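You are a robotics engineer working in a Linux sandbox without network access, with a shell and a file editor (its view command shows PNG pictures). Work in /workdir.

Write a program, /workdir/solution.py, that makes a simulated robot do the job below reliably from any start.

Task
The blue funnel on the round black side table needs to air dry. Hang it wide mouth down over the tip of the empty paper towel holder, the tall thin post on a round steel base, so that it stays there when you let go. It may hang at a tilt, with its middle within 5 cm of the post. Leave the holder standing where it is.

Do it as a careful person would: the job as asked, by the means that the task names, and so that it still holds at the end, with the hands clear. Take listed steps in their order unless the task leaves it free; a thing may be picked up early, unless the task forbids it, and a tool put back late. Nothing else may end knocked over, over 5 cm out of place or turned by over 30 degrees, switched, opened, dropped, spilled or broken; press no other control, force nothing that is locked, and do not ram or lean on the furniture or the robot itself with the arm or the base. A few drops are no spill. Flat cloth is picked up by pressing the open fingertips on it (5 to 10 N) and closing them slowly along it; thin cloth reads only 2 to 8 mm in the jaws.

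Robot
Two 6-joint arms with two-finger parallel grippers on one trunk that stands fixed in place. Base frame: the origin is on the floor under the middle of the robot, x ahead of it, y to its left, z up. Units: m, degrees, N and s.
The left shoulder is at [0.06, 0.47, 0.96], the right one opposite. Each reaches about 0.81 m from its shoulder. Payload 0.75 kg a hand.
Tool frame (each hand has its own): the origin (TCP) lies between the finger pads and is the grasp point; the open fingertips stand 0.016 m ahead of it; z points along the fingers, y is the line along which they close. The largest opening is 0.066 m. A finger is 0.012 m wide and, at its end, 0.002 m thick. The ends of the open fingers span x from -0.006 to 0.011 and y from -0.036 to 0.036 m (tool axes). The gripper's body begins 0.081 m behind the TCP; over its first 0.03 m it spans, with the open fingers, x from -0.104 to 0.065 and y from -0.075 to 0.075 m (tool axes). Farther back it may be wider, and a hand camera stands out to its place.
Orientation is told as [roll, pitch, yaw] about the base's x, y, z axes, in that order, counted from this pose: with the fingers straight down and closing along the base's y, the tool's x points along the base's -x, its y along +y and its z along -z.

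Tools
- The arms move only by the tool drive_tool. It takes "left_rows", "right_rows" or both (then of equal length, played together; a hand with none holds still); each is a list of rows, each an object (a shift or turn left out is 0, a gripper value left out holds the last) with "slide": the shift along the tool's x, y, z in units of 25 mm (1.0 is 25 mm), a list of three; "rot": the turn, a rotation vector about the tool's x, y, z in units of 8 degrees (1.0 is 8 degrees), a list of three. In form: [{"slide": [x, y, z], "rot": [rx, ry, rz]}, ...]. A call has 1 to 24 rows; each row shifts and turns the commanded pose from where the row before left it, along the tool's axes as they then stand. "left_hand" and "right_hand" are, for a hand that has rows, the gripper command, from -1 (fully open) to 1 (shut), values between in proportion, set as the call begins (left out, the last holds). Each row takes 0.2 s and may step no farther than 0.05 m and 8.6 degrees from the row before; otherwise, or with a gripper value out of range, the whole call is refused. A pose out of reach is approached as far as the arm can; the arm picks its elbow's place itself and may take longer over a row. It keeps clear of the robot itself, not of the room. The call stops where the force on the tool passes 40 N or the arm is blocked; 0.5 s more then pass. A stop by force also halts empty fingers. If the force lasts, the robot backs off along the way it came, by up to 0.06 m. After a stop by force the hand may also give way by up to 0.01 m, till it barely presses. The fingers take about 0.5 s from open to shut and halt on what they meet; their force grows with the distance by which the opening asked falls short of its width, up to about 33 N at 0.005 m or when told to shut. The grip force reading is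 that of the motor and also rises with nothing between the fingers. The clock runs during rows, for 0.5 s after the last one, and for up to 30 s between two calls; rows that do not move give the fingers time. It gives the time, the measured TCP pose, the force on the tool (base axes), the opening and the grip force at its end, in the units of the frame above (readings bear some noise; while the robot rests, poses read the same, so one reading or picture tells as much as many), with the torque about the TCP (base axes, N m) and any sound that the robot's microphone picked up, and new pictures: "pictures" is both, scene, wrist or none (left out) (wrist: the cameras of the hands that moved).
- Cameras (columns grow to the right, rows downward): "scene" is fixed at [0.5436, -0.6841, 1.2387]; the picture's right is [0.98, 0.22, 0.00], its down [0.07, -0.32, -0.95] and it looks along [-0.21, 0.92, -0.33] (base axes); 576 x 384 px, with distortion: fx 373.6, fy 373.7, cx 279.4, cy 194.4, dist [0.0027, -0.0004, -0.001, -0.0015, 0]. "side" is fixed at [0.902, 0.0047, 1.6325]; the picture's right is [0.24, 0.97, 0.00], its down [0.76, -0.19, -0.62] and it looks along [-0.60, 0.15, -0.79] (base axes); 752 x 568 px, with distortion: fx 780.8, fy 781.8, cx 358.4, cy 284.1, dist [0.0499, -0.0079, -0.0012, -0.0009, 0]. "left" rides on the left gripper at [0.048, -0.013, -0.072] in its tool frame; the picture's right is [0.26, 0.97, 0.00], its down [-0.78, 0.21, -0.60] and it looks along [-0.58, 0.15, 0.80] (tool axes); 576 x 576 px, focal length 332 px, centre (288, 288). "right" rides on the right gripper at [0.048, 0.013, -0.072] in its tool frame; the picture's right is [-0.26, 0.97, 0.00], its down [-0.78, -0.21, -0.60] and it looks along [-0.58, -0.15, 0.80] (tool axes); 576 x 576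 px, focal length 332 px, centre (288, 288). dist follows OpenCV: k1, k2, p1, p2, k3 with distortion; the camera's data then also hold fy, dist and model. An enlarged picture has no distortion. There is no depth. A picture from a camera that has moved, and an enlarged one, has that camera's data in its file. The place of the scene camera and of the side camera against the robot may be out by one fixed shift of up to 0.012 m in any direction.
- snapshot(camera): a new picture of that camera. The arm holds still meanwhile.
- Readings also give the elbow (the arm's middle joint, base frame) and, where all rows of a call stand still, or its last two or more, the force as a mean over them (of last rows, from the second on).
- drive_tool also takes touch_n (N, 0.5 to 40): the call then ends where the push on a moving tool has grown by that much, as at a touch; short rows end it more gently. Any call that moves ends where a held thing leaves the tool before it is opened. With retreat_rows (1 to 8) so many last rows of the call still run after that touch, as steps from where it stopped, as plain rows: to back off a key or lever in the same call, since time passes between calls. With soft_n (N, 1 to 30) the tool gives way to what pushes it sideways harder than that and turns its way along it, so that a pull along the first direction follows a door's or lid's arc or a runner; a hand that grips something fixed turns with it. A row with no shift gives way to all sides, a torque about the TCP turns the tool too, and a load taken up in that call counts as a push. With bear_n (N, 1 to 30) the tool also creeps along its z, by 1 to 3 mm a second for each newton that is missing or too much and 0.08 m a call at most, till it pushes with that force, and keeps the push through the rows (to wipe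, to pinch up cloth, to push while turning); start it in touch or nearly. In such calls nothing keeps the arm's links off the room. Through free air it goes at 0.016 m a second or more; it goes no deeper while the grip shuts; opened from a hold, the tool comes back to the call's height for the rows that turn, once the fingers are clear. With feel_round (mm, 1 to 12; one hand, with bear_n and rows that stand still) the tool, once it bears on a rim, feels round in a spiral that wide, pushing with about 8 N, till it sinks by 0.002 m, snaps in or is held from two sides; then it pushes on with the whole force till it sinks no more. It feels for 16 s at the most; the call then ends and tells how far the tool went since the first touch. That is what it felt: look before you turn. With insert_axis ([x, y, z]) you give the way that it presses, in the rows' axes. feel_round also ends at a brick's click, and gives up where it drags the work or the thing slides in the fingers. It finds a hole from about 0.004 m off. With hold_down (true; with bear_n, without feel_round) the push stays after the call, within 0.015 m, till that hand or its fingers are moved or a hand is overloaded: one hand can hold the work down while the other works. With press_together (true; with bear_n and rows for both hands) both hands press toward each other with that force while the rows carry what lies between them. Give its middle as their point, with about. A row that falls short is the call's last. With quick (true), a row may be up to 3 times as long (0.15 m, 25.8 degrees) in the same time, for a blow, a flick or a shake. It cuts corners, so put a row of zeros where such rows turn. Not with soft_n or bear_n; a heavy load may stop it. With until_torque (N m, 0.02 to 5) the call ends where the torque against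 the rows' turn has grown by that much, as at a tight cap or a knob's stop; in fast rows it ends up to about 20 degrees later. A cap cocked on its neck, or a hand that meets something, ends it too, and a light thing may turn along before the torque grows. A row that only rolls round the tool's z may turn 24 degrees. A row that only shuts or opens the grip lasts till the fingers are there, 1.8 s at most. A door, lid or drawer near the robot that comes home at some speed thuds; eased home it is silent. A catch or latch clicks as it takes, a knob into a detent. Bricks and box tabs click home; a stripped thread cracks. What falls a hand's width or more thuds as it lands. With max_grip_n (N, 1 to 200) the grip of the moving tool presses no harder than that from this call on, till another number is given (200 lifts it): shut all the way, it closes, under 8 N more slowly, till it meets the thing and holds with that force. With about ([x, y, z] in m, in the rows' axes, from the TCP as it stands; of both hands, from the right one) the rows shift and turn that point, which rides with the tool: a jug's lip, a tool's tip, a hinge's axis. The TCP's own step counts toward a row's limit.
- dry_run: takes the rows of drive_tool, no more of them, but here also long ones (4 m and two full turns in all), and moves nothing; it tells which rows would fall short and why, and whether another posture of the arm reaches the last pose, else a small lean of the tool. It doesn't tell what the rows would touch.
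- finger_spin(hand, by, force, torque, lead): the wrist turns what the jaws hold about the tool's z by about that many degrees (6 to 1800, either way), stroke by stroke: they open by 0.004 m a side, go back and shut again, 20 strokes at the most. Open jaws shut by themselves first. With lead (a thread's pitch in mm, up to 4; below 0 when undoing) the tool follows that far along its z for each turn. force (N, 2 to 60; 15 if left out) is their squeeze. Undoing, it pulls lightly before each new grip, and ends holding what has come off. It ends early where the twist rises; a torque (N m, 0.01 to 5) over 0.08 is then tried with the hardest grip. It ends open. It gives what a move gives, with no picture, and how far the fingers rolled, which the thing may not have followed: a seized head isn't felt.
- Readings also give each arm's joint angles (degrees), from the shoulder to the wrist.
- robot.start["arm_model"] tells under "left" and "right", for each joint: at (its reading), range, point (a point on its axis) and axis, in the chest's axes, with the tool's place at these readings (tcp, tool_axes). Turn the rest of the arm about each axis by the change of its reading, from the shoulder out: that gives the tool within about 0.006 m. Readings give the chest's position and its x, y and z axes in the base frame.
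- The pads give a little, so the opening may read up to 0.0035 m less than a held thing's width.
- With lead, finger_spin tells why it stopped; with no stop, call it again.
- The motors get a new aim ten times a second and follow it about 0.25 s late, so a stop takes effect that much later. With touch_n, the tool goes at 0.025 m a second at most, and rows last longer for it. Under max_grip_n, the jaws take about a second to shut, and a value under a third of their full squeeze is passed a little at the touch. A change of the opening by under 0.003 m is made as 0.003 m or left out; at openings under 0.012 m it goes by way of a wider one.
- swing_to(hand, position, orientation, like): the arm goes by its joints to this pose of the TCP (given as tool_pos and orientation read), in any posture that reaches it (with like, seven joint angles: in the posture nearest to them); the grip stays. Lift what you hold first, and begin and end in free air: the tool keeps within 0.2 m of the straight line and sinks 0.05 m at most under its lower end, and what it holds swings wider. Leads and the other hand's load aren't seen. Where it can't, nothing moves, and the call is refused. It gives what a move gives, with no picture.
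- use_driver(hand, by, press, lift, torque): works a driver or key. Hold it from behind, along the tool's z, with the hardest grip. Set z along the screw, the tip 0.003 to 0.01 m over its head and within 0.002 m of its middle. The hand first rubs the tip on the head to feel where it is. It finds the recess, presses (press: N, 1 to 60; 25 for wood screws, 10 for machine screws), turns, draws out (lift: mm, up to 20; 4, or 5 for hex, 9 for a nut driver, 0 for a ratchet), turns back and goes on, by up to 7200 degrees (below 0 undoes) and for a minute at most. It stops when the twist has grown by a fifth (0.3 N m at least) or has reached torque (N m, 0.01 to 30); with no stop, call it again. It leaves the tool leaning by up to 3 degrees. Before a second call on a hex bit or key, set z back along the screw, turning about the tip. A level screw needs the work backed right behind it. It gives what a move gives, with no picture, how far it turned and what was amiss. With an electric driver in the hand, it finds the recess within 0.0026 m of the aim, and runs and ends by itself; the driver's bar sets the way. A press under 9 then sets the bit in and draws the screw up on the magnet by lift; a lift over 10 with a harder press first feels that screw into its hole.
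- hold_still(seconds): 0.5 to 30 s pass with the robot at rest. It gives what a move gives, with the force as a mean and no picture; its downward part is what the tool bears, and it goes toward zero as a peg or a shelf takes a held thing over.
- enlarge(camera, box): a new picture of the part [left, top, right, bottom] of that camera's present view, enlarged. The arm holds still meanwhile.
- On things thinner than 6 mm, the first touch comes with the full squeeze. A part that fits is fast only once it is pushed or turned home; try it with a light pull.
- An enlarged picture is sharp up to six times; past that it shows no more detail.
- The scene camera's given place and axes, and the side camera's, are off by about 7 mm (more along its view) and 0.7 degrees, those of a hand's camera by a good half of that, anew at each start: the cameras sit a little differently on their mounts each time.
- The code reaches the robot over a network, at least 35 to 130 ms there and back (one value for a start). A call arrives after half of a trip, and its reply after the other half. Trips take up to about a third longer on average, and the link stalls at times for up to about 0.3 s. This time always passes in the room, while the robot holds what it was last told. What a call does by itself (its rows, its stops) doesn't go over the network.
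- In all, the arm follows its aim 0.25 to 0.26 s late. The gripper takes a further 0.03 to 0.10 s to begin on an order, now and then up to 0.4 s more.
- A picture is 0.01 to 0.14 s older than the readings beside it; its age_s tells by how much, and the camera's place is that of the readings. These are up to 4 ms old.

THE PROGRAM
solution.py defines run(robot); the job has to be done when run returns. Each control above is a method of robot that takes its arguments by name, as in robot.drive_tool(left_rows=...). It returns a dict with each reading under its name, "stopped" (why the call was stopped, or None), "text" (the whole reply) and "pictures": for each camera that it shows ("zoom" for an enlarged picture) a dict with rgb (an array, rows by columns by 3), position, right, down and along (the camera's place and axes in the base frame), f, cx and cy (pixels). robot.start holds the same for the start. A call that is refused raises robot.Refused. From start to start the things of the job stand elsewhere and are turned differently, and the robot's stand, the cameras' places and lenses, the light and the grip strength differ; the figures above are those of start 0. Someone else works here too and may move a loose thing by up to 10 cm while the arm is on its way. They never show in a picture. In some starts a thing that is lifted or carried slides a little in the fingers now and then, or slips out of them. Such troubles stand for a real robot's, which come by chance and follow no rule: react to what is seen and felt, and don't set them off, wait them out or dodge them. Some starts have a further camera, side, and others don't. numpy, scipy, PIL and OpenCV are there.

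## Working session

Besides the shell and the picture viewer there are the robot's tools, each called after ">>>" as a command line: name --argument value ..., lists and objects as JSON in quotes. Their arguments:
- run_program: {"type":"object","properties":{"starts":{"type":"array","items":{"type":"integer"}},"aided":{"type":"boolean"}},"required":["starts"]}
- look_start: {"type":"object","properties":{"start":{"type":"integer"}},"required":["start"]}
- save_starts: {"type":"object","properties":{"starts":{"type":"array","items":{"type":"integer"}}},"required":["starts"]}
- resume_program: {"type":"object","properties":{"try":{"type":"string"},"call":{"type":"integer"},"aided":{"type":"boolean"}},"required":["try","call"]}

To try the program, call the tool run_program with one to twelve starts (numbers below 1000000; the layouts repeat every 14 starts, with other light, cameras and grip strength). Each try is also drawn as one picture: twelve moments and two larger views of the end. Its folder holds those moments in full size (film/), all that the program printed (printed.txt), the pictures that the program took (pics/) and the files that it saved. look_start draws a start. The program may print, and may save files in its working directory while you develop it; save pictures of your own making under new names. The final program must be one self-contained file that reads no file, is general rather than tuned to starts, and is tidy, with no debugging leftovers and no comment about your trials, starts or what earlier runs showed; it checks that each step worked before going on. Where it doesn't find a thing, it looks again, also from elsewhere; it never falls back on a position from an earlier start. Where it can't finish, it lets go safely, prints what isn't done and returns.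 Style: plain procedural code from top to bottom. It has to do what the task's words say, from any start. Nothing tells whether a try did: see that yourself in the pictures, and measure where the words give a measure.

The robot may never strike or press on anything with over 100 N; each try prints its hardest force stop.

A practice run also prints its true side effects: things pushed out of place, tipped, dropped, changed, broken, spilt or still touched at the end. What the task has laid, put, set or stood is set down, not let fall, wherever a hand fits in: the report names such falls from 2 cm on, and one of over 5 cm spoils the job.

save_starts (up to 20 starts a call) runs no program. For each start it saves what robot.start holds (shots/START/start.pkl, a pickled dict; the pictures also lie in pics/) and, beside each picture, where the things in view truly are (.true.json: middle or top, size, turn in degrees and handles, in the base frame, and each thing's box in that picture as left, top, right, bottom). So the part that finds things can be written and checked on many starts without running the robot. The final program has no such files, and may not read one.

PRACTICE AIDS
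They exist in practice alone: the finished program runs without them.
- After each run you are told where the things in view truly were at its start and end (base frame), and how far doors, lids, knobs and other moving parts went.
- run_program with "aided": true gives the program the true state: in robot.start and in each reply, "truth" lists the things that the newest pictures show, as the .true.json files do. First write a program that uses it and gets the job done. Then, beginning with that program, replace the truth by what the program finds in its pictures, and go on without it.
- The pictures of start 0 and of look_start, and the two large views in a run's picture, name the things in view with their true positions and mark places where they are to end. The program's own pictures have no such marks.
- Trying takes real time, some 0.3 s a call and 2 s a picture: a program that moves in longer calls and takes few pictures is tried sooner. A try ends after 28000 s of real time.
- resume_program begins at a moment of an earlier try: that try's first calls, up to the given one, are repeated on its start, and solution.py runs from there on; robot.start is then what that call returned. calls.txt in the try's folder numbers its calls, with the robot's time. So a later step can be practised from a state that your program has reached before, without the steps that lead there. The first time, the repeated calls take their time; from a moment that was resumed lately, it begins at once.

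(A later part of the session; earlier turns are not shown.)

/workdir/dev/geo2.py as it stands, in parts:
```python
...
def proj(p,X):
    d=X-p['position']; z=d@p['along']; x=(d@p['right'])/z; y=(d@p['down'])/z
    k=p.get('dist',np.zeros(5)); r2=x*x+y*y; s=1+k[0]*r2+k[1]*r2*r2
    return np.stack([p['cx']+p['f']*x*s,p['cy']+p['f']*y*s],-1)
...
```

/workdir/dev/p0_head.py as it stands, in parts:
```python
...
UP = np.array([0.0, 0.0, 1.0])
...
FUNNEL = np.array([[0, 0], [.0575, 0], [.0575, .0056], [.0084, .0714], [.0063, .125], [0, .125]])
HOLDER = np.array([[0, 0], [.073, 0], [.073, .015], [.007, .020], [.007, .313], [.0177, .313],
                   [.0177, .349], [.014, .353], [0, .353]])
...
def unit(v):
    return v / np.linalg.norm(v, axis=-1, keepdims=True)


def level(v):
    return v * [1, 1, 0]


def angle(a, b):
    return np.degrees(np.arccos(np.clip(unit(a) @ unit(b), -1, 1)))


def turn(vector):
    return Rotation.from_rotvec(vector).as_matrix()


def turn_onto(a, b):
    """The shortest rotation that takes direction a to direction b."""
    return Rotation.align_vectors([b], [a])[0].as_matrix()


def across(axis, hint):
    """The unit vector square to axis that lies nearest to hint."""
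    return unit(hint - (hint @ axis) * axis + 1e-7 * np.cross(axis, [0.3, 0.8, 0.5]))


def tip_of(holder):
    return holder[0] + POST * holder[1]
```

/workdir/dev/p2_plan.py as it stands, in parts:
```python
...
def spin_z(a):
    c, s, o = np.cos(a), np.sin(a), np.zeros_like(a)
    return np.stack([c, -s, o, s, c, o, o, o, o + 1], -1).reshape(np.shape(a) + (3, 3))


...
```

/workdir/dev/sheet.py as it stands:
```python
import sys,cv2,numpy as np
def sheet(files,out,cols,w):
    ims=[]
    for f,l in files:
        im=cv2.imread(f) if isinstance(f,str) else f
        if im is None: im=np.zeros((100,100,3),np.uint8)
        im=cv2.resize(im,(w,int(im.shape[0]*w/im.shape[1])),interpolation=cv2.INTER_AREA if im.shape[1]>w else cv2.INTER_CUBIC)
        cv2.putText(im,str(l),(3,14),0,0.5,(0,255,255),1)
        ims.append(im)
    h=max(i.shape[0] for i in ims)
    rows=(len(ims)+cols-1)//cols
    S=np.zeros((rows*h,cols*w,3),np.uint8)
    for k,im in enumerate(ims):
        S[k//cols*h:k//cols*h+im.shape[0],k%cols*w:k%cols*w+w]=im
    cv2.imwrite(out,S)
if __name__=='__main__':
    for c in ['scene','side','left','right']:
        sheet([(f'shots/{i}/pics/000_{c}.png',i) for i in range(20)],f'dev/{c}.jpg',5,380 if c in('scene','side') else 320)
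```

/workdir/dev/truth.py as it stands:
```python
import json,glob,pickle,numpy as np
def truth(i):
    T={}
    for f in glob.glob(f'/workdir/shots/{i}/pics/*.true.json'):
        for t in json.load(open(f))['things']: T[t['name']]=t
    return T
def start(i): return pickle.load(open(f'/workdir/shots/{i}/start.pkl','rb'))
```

```bash
cd /workdir; cat > dev/p1_see.py <<'E'

# ---------------------------------------------------------------- seeing

def project(pic, points):
    d = points - pic["position"]
    depth = np.maximum(d @ pic["along"], 1e-3)
    return np.stack([d @ pic["right"], d @ pic["down"]], -1) / depth[..., None] * pic["f"] + centre_of(pic)


def centre_of(pic):
    return np.array([pic["cx"], pic["cy"]]) - 0.5


def rays(pic, pixels):
    xy = (pixels - centre_of(pic)) / pic["f"]
    return unit(pic["along"] + xy[..., :1] * pic["right"] + xy[..., 1:] * pic["down"])


def inside(pic, pixels, margin=0):
    size = np.array(pic["rgb"].shape[1::-1])
    return ((pixels >= margin) & (pixels <= size - 1 - margin)).all(-1)


def layers(pic):
    """How blue and how bright (on a log scale) each pixel is."""
    if "blue" not in pic:
        rgb = cv2.GaussianBlur(pic["rgb"].astype(np.float32), (0, 0), 0.7 if pic["f"] < 800 else 1.1)
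        pic["blue"] = (rgb[..., 2] - rgb[..., :2].max(-1)) / (rgb[..., 2] + 25)
        pic["light"] = np.log(rgb.mean(-1) + 20)
    return pic["blue"], pic["light"]


def sample(layer, pixels):
    pixels = pixels.astype(np.float32)
    return cv2.remap(layer, pixels[..., 0], pixels[..., 1], cv2.INTER_LINEAR, borderMode=cv2.BORDER_REPLICATE)


def outline(shape, pose, eye):
    """Points on the edges of a turned shape as seen from eye, and their normals square to the view.

    The funnel is known by its colour, so only its outer contour counts; the holder's creases do, too.
    """
    foot, axis = pose
    x = across(axis, eye - foot)
    frame = np.array([x, np.cross(axis, x), axis])
    eye = frame @ (eye - foot)
    steps = np.diff(shape, axis=0)
    faces = unit(steps[:, ::-1] * [1, -1])
    points, tangents, normals = [], [], []

    def placed(a, flat):
        return np.stack([flat[..., 0] * np.cos(a), flat[..., 0] * np.sin(a), flat[..., 1] + 0 * a], -1)

    for j in range(1, len(steps)):
        (r, h), (nr, nh) = shape[j], faces[j]
        if faces[j - 1] @ steps[j] < 0:
            a = np.linspace(0, 2 * np.pi, int(24 + 900 * r), endpoint=False)
            below, above = (n[0] * (eye[0] * np.cos(a) - r) + n[1] * (eye[2] - h) > 0 for n in faces[j - 1:j + 1])
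            a = a[below != above if shape is FUNNEL else below | above]
            points.append(placed(a, shape[j]))
            tangents.append(placed(a + np.pi / 2, np.array([1.0, 0])))
            normals.append(placed(a, faces[j - 1] + faces[j]))
        cosine = (r - nh / nr * (eye[2] - h)) / eye[0] if nr > 0.2 else 2
        if abs(cosine) < 1:
            count = int(np.clip(np.linalg.norm(steps[j]) / 0.003, 2, 40))
            a = np.repeat([np.arccos(cosine), -np.arccos(cosine)], count)
            along = np.tile((np.arange(count) + 0.5) / count, 2)
            points.append(placed(a, shape[j] + along[:, None] * steps[j]))
            tangents.append(placed(a, steps[j]))
            normals.append(placed(a, faces[j]))
    points, tangents, normals = np.vstack(points), np.vstack(tangents), np.vstack(normals)
    view = unit(eye - points)
    reach = np.arange(-0.12, 0.12, 0.006) if shape is FUNNEL else np.arange(0.005, 0.2, 0.007)
    line = points[:, None] + reach[:, None] * view[:, None]
    radius = np.interp(line[..., 2], shape[1:-1, 1], shape[1:-1, 0], left=0, right=0)
    free = (np.hypot(line[..., 0], line[..., 1]) > radius - 0.0004).all(1)
    square = unit(np.cross(view, tangents))
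    square *= np.sign((square * normals).sum(1))[:, None]
    return foot + points[free] @ frame, square[free] @ frame


def edges(pic, shape, pose, span):
    """Search the picture across the outline, span metres each way, for the nearest clear edge.

    Gives the outline points in view, their normals, the way to the edge and the size of a pixel
    there (both in metres), and how clear the edge is (0 to 1).
    """
    points, normals = outline(shape, pose, pic["position"])
    pixels = project(pic, points)
    blue, light = layers(pic)
    keep = inside(pic, pixels, 3)
    if shape is HOLDER:
        keep &= sample(blue, pixels[None])[0] < BLUE
    points, normals, pixels = points[keep], normals[keep], pixels[keep]
    if len(points) < 5:
        return points, normals, np.zeros(len(points)), np.ones(len(points)), np.zeros(len(points))
    way = unit(np.stack([normals @ pic["right"], normals @ pic["down"]], -1))
    grain = 1e-4 / ((project(pic, points + 1e-4 * normals) - pixels) * way).sum(1)
    width = max(span / np.median(grain), 2.5)
    offsets = np.linspace(-width, width, 2 * int(width / 0.7) + 3)
    step = offsets[1] - offsets[0]
    spots = pixels[:, None] + offsets[:, None] * way[:, None]
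    if shape is FUNNEL:
        slope = -np.gradient(np.clip(sample(blue, spots), 0.08, 0.42), step, axis=1) / 0.025
    else:
        slope = abs(np.gradient(sample(light, spots), step, axis=1)) / 0.035
    peaks = (slope[:, 1:-1] >= slope[:, :-2]) & (slope[:, 1:-1] > slope[:, 2:]) & inside(pic, spots[:, 1:-1])
    worth = peaks * np.tanh(np.maximum(slope[:, 1:-1], 0) / 2) * np.exp(-(offsets[1:-1] / width) ** 2)
    row, best = np.arange(len(points)), worth.argmax(1) + 1
    before, top, after = slope[row, best - 1], slope[row, best], slope[row, best + 1]
    fine = np.clip(0.5 * (before - after) / np.minimum(before - 2 * top + after, -1e-6), -0.5, 0.5)
    clear = np.clip(top - 0.4, 0, 1) * (worth.max(1) > 0)
    return points, normals, (offsets[best] + fine * step) * grain, grain, clear


def fit(pics, shape, pose, span=0.012):
    """Move a shape till its outline lies on the edges in pictures taken from one place.

    Gives its pose and the share of the outline in view that has found an edge.
    """
    foot, axis = pose
    for span in np.r_[np.geomspace(span, 0.002, 7), 0.002, 0.0015, 0.0015]:
        points, normals, gap, grain, clear = map(np.concatenate, zip(*(
            edges(pic, shape, (foot, axis), span) for pic in pics)))
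        if (clear > 0.3).sum() < 20:
            return pose, 0.0
        slopes = np.c_[normals, np.cross(points - foot, normals)]
        noise = np.maximum(0.6 * grain, span / 8)
        damping = np.diag(1 / np.array([0.03, 0.03, 0.03, 0.03, 0.03, 0.03]) ** 2)
        move = np.zeros(6)
        for slack in (4, 2, 1, 1):
            weight = clear / noise ** 2 / (1 + ((gap - slopes @ move) / (2 * slack * noise)) ** 2) ** 2
            move = np.linalg.solve(slopes.T * weight @ slopes + damping, slopes.T * weight @ gap)
        foot, axis = foot + move[:3], turn(move[3:]) @ axis
    close = abs(gap - slopes @ move) < np.maximum(1.2 * grain, 0.0007)
    return (foot, axis), float((clear * close).mean())


def rings(shape, pose):
    u = across(pose[1], np.array([1.0, 0, 0]))
    a = np.linspace(0, 2 * np.pi, 32, endpoint=False)[:, None]
    circle = np.cos(a) * u + np.sin(a) * np.cross(pose[1], u)
    return np.array([pose[0] + h * pose[1] + r * circle for r, h in shape[1:-1]])


def funnel_mask(pic, pose):
    mask = np.zeros(pic["rgb"].shape[:2], np.uint8)
    pixels = np.clip(project(pic, rings(FUNNEL, pose)), -3000, 3000).round().astype(np.int32)
    for lower, upper in zip(pixels, pixels[1:]):
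        cv2.fillConvexPoly(mask, cv2.convexHull(np.vstack([lower, upper])), 1)
    return mask


def blue_blobs(pic):
    mask = cv2.morphologyEx((layers(pic)[0] > BLUE).astype(np.uint8), cv2.MORPH_OPEN, np.ones((2, 2)))
    mask = cv2.morphologyEx(mask, cv2.MORPH_CLOSE, np.ones((5, 5)))
    _, labels, stats, _ = cv2.connectedComponentsWithStats(mask)
    order = 1 + np.argsort(-stats[1:, cv2.CC_STAT_AREA])[:3]
    return [(labels == i).astype(np.uint8) for i in order if stats[i, cv2.CC_STAT_AREA] > 300]


def funnel_on_blob(pic, blob, axis):
    """The pose at which a funnel with this axis covers as much of the picture as blob, in the same place."""
    def measure(mask):
        m = cv2.moments(mask, True)
        return m["m00"], np.array([m["m10"], m["m01"]]) / max(m["m00"], 1)

    area, middle = measure(blob)
    aim, distance = middle, 0.055 * pic["f"] / np.sqrt(area / np.pi)
    for _ in range(6):
        pose = pic["position"] + distance * rays(pic, aim) - 0.03 * axis, axis
        drawn_area, drawn_middle = measure(funnel_mask(pic, pose))
        if drawn_area == 0:
            break
        aim, distance = aim + middle - drawn_middle, max(distance * np.sqrt(drawn_area / area), 0.09)
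    return pose


def find_funnel(pic, expected=None):
    """The funnel's pose and how well it explains the picture (0 to 1), or (None, 0)."""
    best = None, 0.0

    def better(guess, blobs):
        pose, support = fit([pic], FUNNEL, guess)
        mask = funnel_mask(pic, pose)
        covered = max((np.sum(mask & blob) / np.sum(blob) for blob in blobs), default=0)
        score = support * min(covered / 0.9, 1) ** 2 * (0.4 < pose[0][2] < 1.4)
        return (pose, score) if score > best[1] + 0.03 else best

    blobs = blue_blobs(pic)
    if expected is not None:
        best = better(expected, blobs)
    headings = [spin_z(a)[:, 0] for a in np.arange(12) * np.pi / 6]
    axes = [UP if expected is None else expected[1], UP]
    axes += [unit(h - 0.43 * UP) for h in headings] + [unit(h + 1.5 * UP) for h in headings[::2]]
    for axis in axes:
        for blob in blobs:
            if best[1] < 0.72:
                guess = funnel_on_blob(pic, blob, axis)
                if 0.3 < guess[0][2] < 1.4:
                    best = better(guess, [blob])
    return best


def bright_discs(pic):
    """Places where a level, bright disc of the size of the holder's base may lie."""
    light = layers(pic)[1]
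    found = []
    for threshold in np.log(np.geomspace(45, 250, 16)):
        mask = (light > threshold).astype(np.uint8)
        for contour in cv2.findContours(mask, cv2.RETR_LIST, cv2.CHAIN_APPROX_NONE)[0]:
            area = cv2.contourArea(contour)
            if not 400 < area < 40000 or area < 0.7 * cv2.contourArea(cv2.convexHull(contour)):
                continue
            sight = rays(pic, contour[:, 0].astype(float))
            if sight[:, 2].max() > -0.25:
                continue
            flat = sight[:, :2] / -sight[:, 2:]
            on = np.ones(len(flat), bool)
            for share in (85, 70, 60, 60):
                a, b, c = np.linalg.lstsq(np.c_[2 * flat[on], np.ones(on.sum())], (flat[on] ** 2).sum(1))[0]
                radius = np.sqrt(c + a * a + b * b)
                miss = abs(np.hypot(flat[:, 0] - a, flat[:, 1] - b) / radius - 1)
                on = miss <= np.percentile(miss, share)
            foot = pic["position"] + np.array([a, b, -1]) * HOLDER[2, 0] / radius - HOLDER[2, 1] * UP
            if miss[on].max() < 0.05 and 0.35 < foot[2] < 0.85:
                found.append((miss[on].max(), foot))
    feet = []
    for _, foot in sorted(found, key=lambda item: item[0]):
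        if all(np.linalg.norm(foot - other) > 0.04 for other in feet):
            feet.append(foot)
    return feet[:4]


def lean_to_edges(pic, foot):
    """The axis, near the camera's reckoning of the vertical, along which post and knob show best."""
    points, normals = outline(HOLDER, (foot, UP), pic["position"])
    height = points[:, 2] - foot[2]
    points, normals, height = points[height > 0.03], normals[height > 0.03], height[height > 0.03]
    ahead = unit(level(foot - pic["position"]))
    leans = np.array([a * ahead + b * np.cross(UP, ahead)
                      for a in np.arange(-0.16, 0.161, 0.016) for b in np.arange(-0.16, 0.161, 0.006)])
    moved = points + height[:, None] * (unit(leans + UP) - UP)[:, None]
    light = layers(pic)[1]
    step = 0.0025 * normals
    contrast = abs(sample(light, project(pic, moved + step)) - sample(light, project(pic, moved - step)))
    score = (np.tanh(contrast / 0.25) * inside(pic, project(pic, moved))).mean(1)
    return unit(leans[score.argmax()] + UP)


def find_holder(pic):
    """The holder's pose and the share of its outline that the picture bears out, or (None, 0)."""
    best = None, 0.0
    for foot in bright_discs(pic):
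        pose, support = fit([pic], HOLDER, (foot, lean_to_edges(pic, foot)), 0.006)
        if support > best[1] and angle(pose[1], UP) < 11 and inside(pic, project(pic, tip_of(pose)), 8):
            best = pose, support
    return best


def righted(pose, pic, vertical):
    """A pose seen in pic, corrected for the camera's tilt: in it the vertical seems to be as given."""
    fix = turn_onto(vertical, UP)
    return pic["position"] + fix @ (pose[0] - pic["position"]), fix @ pose[1]

E
sed -i 's/^SEAT = 0.060.*/&\nBLUE = 0.25         # blueness from which a pixel may be the funnel'"'"'s/' dev/p0_head.py
cat > dev/lib.py <<'E'
import sys,time,glob,json; sys.path.insert(0,'/workdir/dev')
from truth import *
from sheet import sheet
exec(''.join(open(f'/workdir/dev/{n}.py').read() for n in('p0_head','p1_see','p2_plan')))
np.set_printoptions(precision=4,suppress=True,linewidth=200)
def things(i):
    T=truth(i); f=np.array(T['funnel']['centre']); y=np.radians(T['funnel']['yaw']); f-=.01*np.array([np.cos(y),np.sin(y),0]); f[2]=.6
    h=np.array(T['paper towel holder']['centre']); h[2]=.6
    return (f,UP),(h,UP)
def load(f):
    p={k:(np.array(v) if isinstance(v,list) else v) for k,v in json.load(open(f[:-4]+'.json')).items()}
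    p['rgb']=cv2.imread(f)[...,::-1].copy(); return p
def draw(pic,items,k=1):
    im=(255*(pic['rgb'][...,::-1]/255)**.7).astype(np.uint8).copy()
    im=cv2.resize(im,None,fx=k,fy=k,interpolation=cv2.INTER_CUBIC)
    for shape,pose in items:
        if pose is None: continue
        for q in (project(pic,outline(shape,pose,pic['position'])[0])+.5)*k-.5:
            if abs(q).max()<5000: cv2.circle(im,tuple(int(round(v)) for v in q),1 if k>1 else 0,(0,0,255) if shape is HOLDER else (0,255,255),-1)
    return im
E
cat > dev/t_see.py <<'E'
from lib import *
ims=[]
for i in range(0,40,2):
    f,h=things(i)
    for c in ('left','right'):
        p=start(i)['pictures'][c]; t=time.time()
        F,sf=find_funnel(p); t1=time.time(); H,sh=find_holder(p); t2=time.time()
        s=f'{i} {c[0]} F {sf:.2f} H {sh:.2f} t {t1-t:.1f} {t2-t1:.1f}'
        rng=lambda a,b:(np.linalg.norm(a-p['position'])-np.linalg.norm(b-p['position']))*1000
        if F is not None: s+=f' F: tilt {angle(F[1],UP):.1f} err {((F[0]-f[0])*1000).round()} rng {rng(F[0],f[0]):.0f}'
        if H is not None: s+=f' H: tilt {angle(H[1],UP):.1f} err {((righted(H,p,H[1])[0]-h[0])*1000).round()} rng {rng(H[0],h[0]):.0f} {rng(tip_of(H),tip_of(h)):.0f}'
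        print(s); ims.append((draw(p,[(FUNNEL,F),(HOLDER,H)]),f'{i}{c[0]}'))
sheet(ims[:24],'/workdir/dev/a.jpg',6,330)
E
cd dev; python3 t_see.py
```

```text
0 l F 0.85 H 0.83 t 0.0 0.2 F: tilt 3.1 err [29. 21. 18.] rng -17 H: tilt 3.3 err [-10.  15.   1.] rng -6 -10
0 r F 0.95 H 0.57 t 0.0 0.1 F: tilt 4.8 err [-19.  19.  24.] rng -25 H: tilt 9.0 err [-283. -258. -337.] rng 196 90
2 l F 0.94 H 0.89 t 0.0 0.1 F: tilt 4.5 err [-21. -41.  19.] rng -14 H: tilt 9.5 err [-241.  186. -174.] rng 77 -7
2 r F 0.00 H 0.00 t 0.0 0.0
4 l F 0.93 H 0.00 t 0.0 0.0 F: tilt 0.4 err [21. 10. 22.] rng -16
4 r F 0.89 H 0.93 t 0.0 0.2 F: tilt 1.6 err [ 29. -26.   4.] rng -4 H: tilt 1.4 err [  9. -25.  -1.] rng 3 4
6 l F 0.00 H 0.00 t 0.0 0.0
6 r F 0.95 H 0.00 t 0.0 0.1 F: tilt 3.2 err [21. -9.  9.] rng -3
8 l F 0.90 H 0.70 t 0.0 0.1 F: tilt 1.4 err [ 23. -28.  30.] rng -19 H: tilt 9.5 err [-353.   10. -198.] rng 62 -37
8 r F 0.00 H 0.00 t 0.0 0.0
10 l F 0.94 H 0.61 t 0.0 0.1 F: tilt 0.9 err [-8. 29. 11.] rng -12 H: tilt 9.7 err [-196.  276. -253.] rng 153 68
10 r F 0.91 H 0.63 t 0.0 0.2 F: tilt 5.3 err [-60.  33.  12.] rng -12 H: tilt 6.3 err [36. 27. -3.] rng 22 34
12 l F 0.00 H 0.83 t 0.0 0.1 H: tilt 4.9 err [ -4. -12. -10.] rng 7 4
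12 r F 0.96 H 0.41 t 0.0 0.2 F: tilt 4.8 err [21. -9. 31.] rng -15 H: tilt 10.2 err [ 216. -217. -165.] rng 187 177
14 l F 0.96 H 0.91 t 0.0 0.2 F: tilt 1.3 err [27. 11. -3.] rng 5 H: tilt 3.0 err [-8.  6.  1.] rng -5 -7
14 r F 0.96 H 0.82 t 0.0 0.1 F: tilt 3.9 err [-7. 22. 11.] rng -11 H: tilt 8.3 err [-314. -227. -185.] rng 43 -63
16 l F 0.98 H 0.86 t 0.0 0.2 F: tilt 4.0 err [-23. -45.  24.] rng -19 H: tilt 6.8 err [-252.  144. -172.] rng 80 1
16 r F 0.00 H 0.00 t 0.0 0.0
18 l F 0.94 H 0.61 t 0.0 0.1 F: tilt 0.7 err [28. 12. 19.] rng -11 H: tilt 7.7 err [ -62.   71. -146.] rng 93 43
18 r F 0.93 H 0.89 t 0.0 0.2 F: tilt 1.8 err [ 23. -23.  -2.] rng 1 H: tilt 1.7 err [  2. -18.  -3.] rng 2 1
20 l F 0.00 H 0.00 t 0.0 0.0
20 r F 0.91 H 0.55 t 0.0 0.1 F: tilt 3.8 err [ 9. -4. 28.] rng -24 H: tilt 9.2 err [-45. -71. -42.] rng 15 -14
22 l F 0.92 H 0.90 t 0.0 0.2 F: tilt 3.1 err [ 24. -34.  14.] rng -3 H: tilt 4.5 err [-17. -18.  -3.] rng -5 -10
22 r F 0.94 H 0.60 t 0.0 0.1 F: tilt 1.5 err [ 4. 20. 15.] rng -9 H: tilt 9.8 err [-371.  -58. -208.] rng 46 -67
24 l F 0.93 H 0.31 t 0.0 0.1 F: tilt 0.7 err [-15.  19.  23.] rng -26 H: tilt 10.4 err [-213.  255. -240.] rng 135 47
24 r F 0.95 H 0.80 t 0.0 0.2 F: tilt 4.8 err [-59.  27.  24.] rng -26 H: tilt 4.6 err [-5. 10.  4.] rng -5 -4
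26 l F 0.00 H 0.00 t 0.0 0.1
26 r F 0.99 H 0.00 t 0.0 0.0 F: tilt 5.6 err [ 25. -11.  21.] rng -1
28 l F 0.94 H 0.95 t 0.0 0.2 F: tilt 0.9 err [33.  8. 14.] rng -6 H: tilt 3.0 err [-2.  9. -4.] rng 3 2
28 r F 0.00 H 0.00 t 0.1 0.0
30 l F 1.00 H 0.90 t 0.0 0.1 F: tilt 3.2 err [-30. -42.  16.] rng -12 H: tilt 9.1 err [-232.  179. -179.] rng 87 7
30 r F 0.00 H 0.00 t 0.0 0.0
32 l F 0.93 H 0.85 t 0.0 0.1 F: tilt 1.3 err [14. 13. 27.] rng -23 H: tilt 9.6 err [-235.  184. -191.] rng 109 36
32 r F 0.94 H 0.78 t 0.0 0.2 F: tilt 1.3 err [ 26. -28.   6.] rng -8 H: tilt 1.6 err [  1. -25.  -6.] rng 4 1
34 l F 0.00 H 0.00 t 0.0 0.0
34 r F 0.92 H 0.78 t 0.0 0.1 F: tilt 4.2 err [13. -8. 16.] rng -13 H: tilt 2.2 err [ 1.  4. -5.] rng 6 6
36 l F 0.90 H 0.66 t 0.0 0.1 F: tilt 1.2 err [ 21. -30.  18.] rng -8 H: tilt 9.2 err [-366.  -12. -197.] rng 57 -46
36 r F 0.95 H 0.41 t 0.0 0.1 F: tilt 2.7 err [ 0. 14. 10.] rng -6 H: tilt 8.4 err [ 84. -26.  47.] rng 14 47
38 l F 0.92 H 0.41 t 0.0 0.1 F: tilt 1.6 err [-9. 22. 13.] rng -15 H: tilt 9.9 err [-194.  220. -254.] rng 147 58
38 r F 0.00 H 0.00 t 0.0 0.0
```

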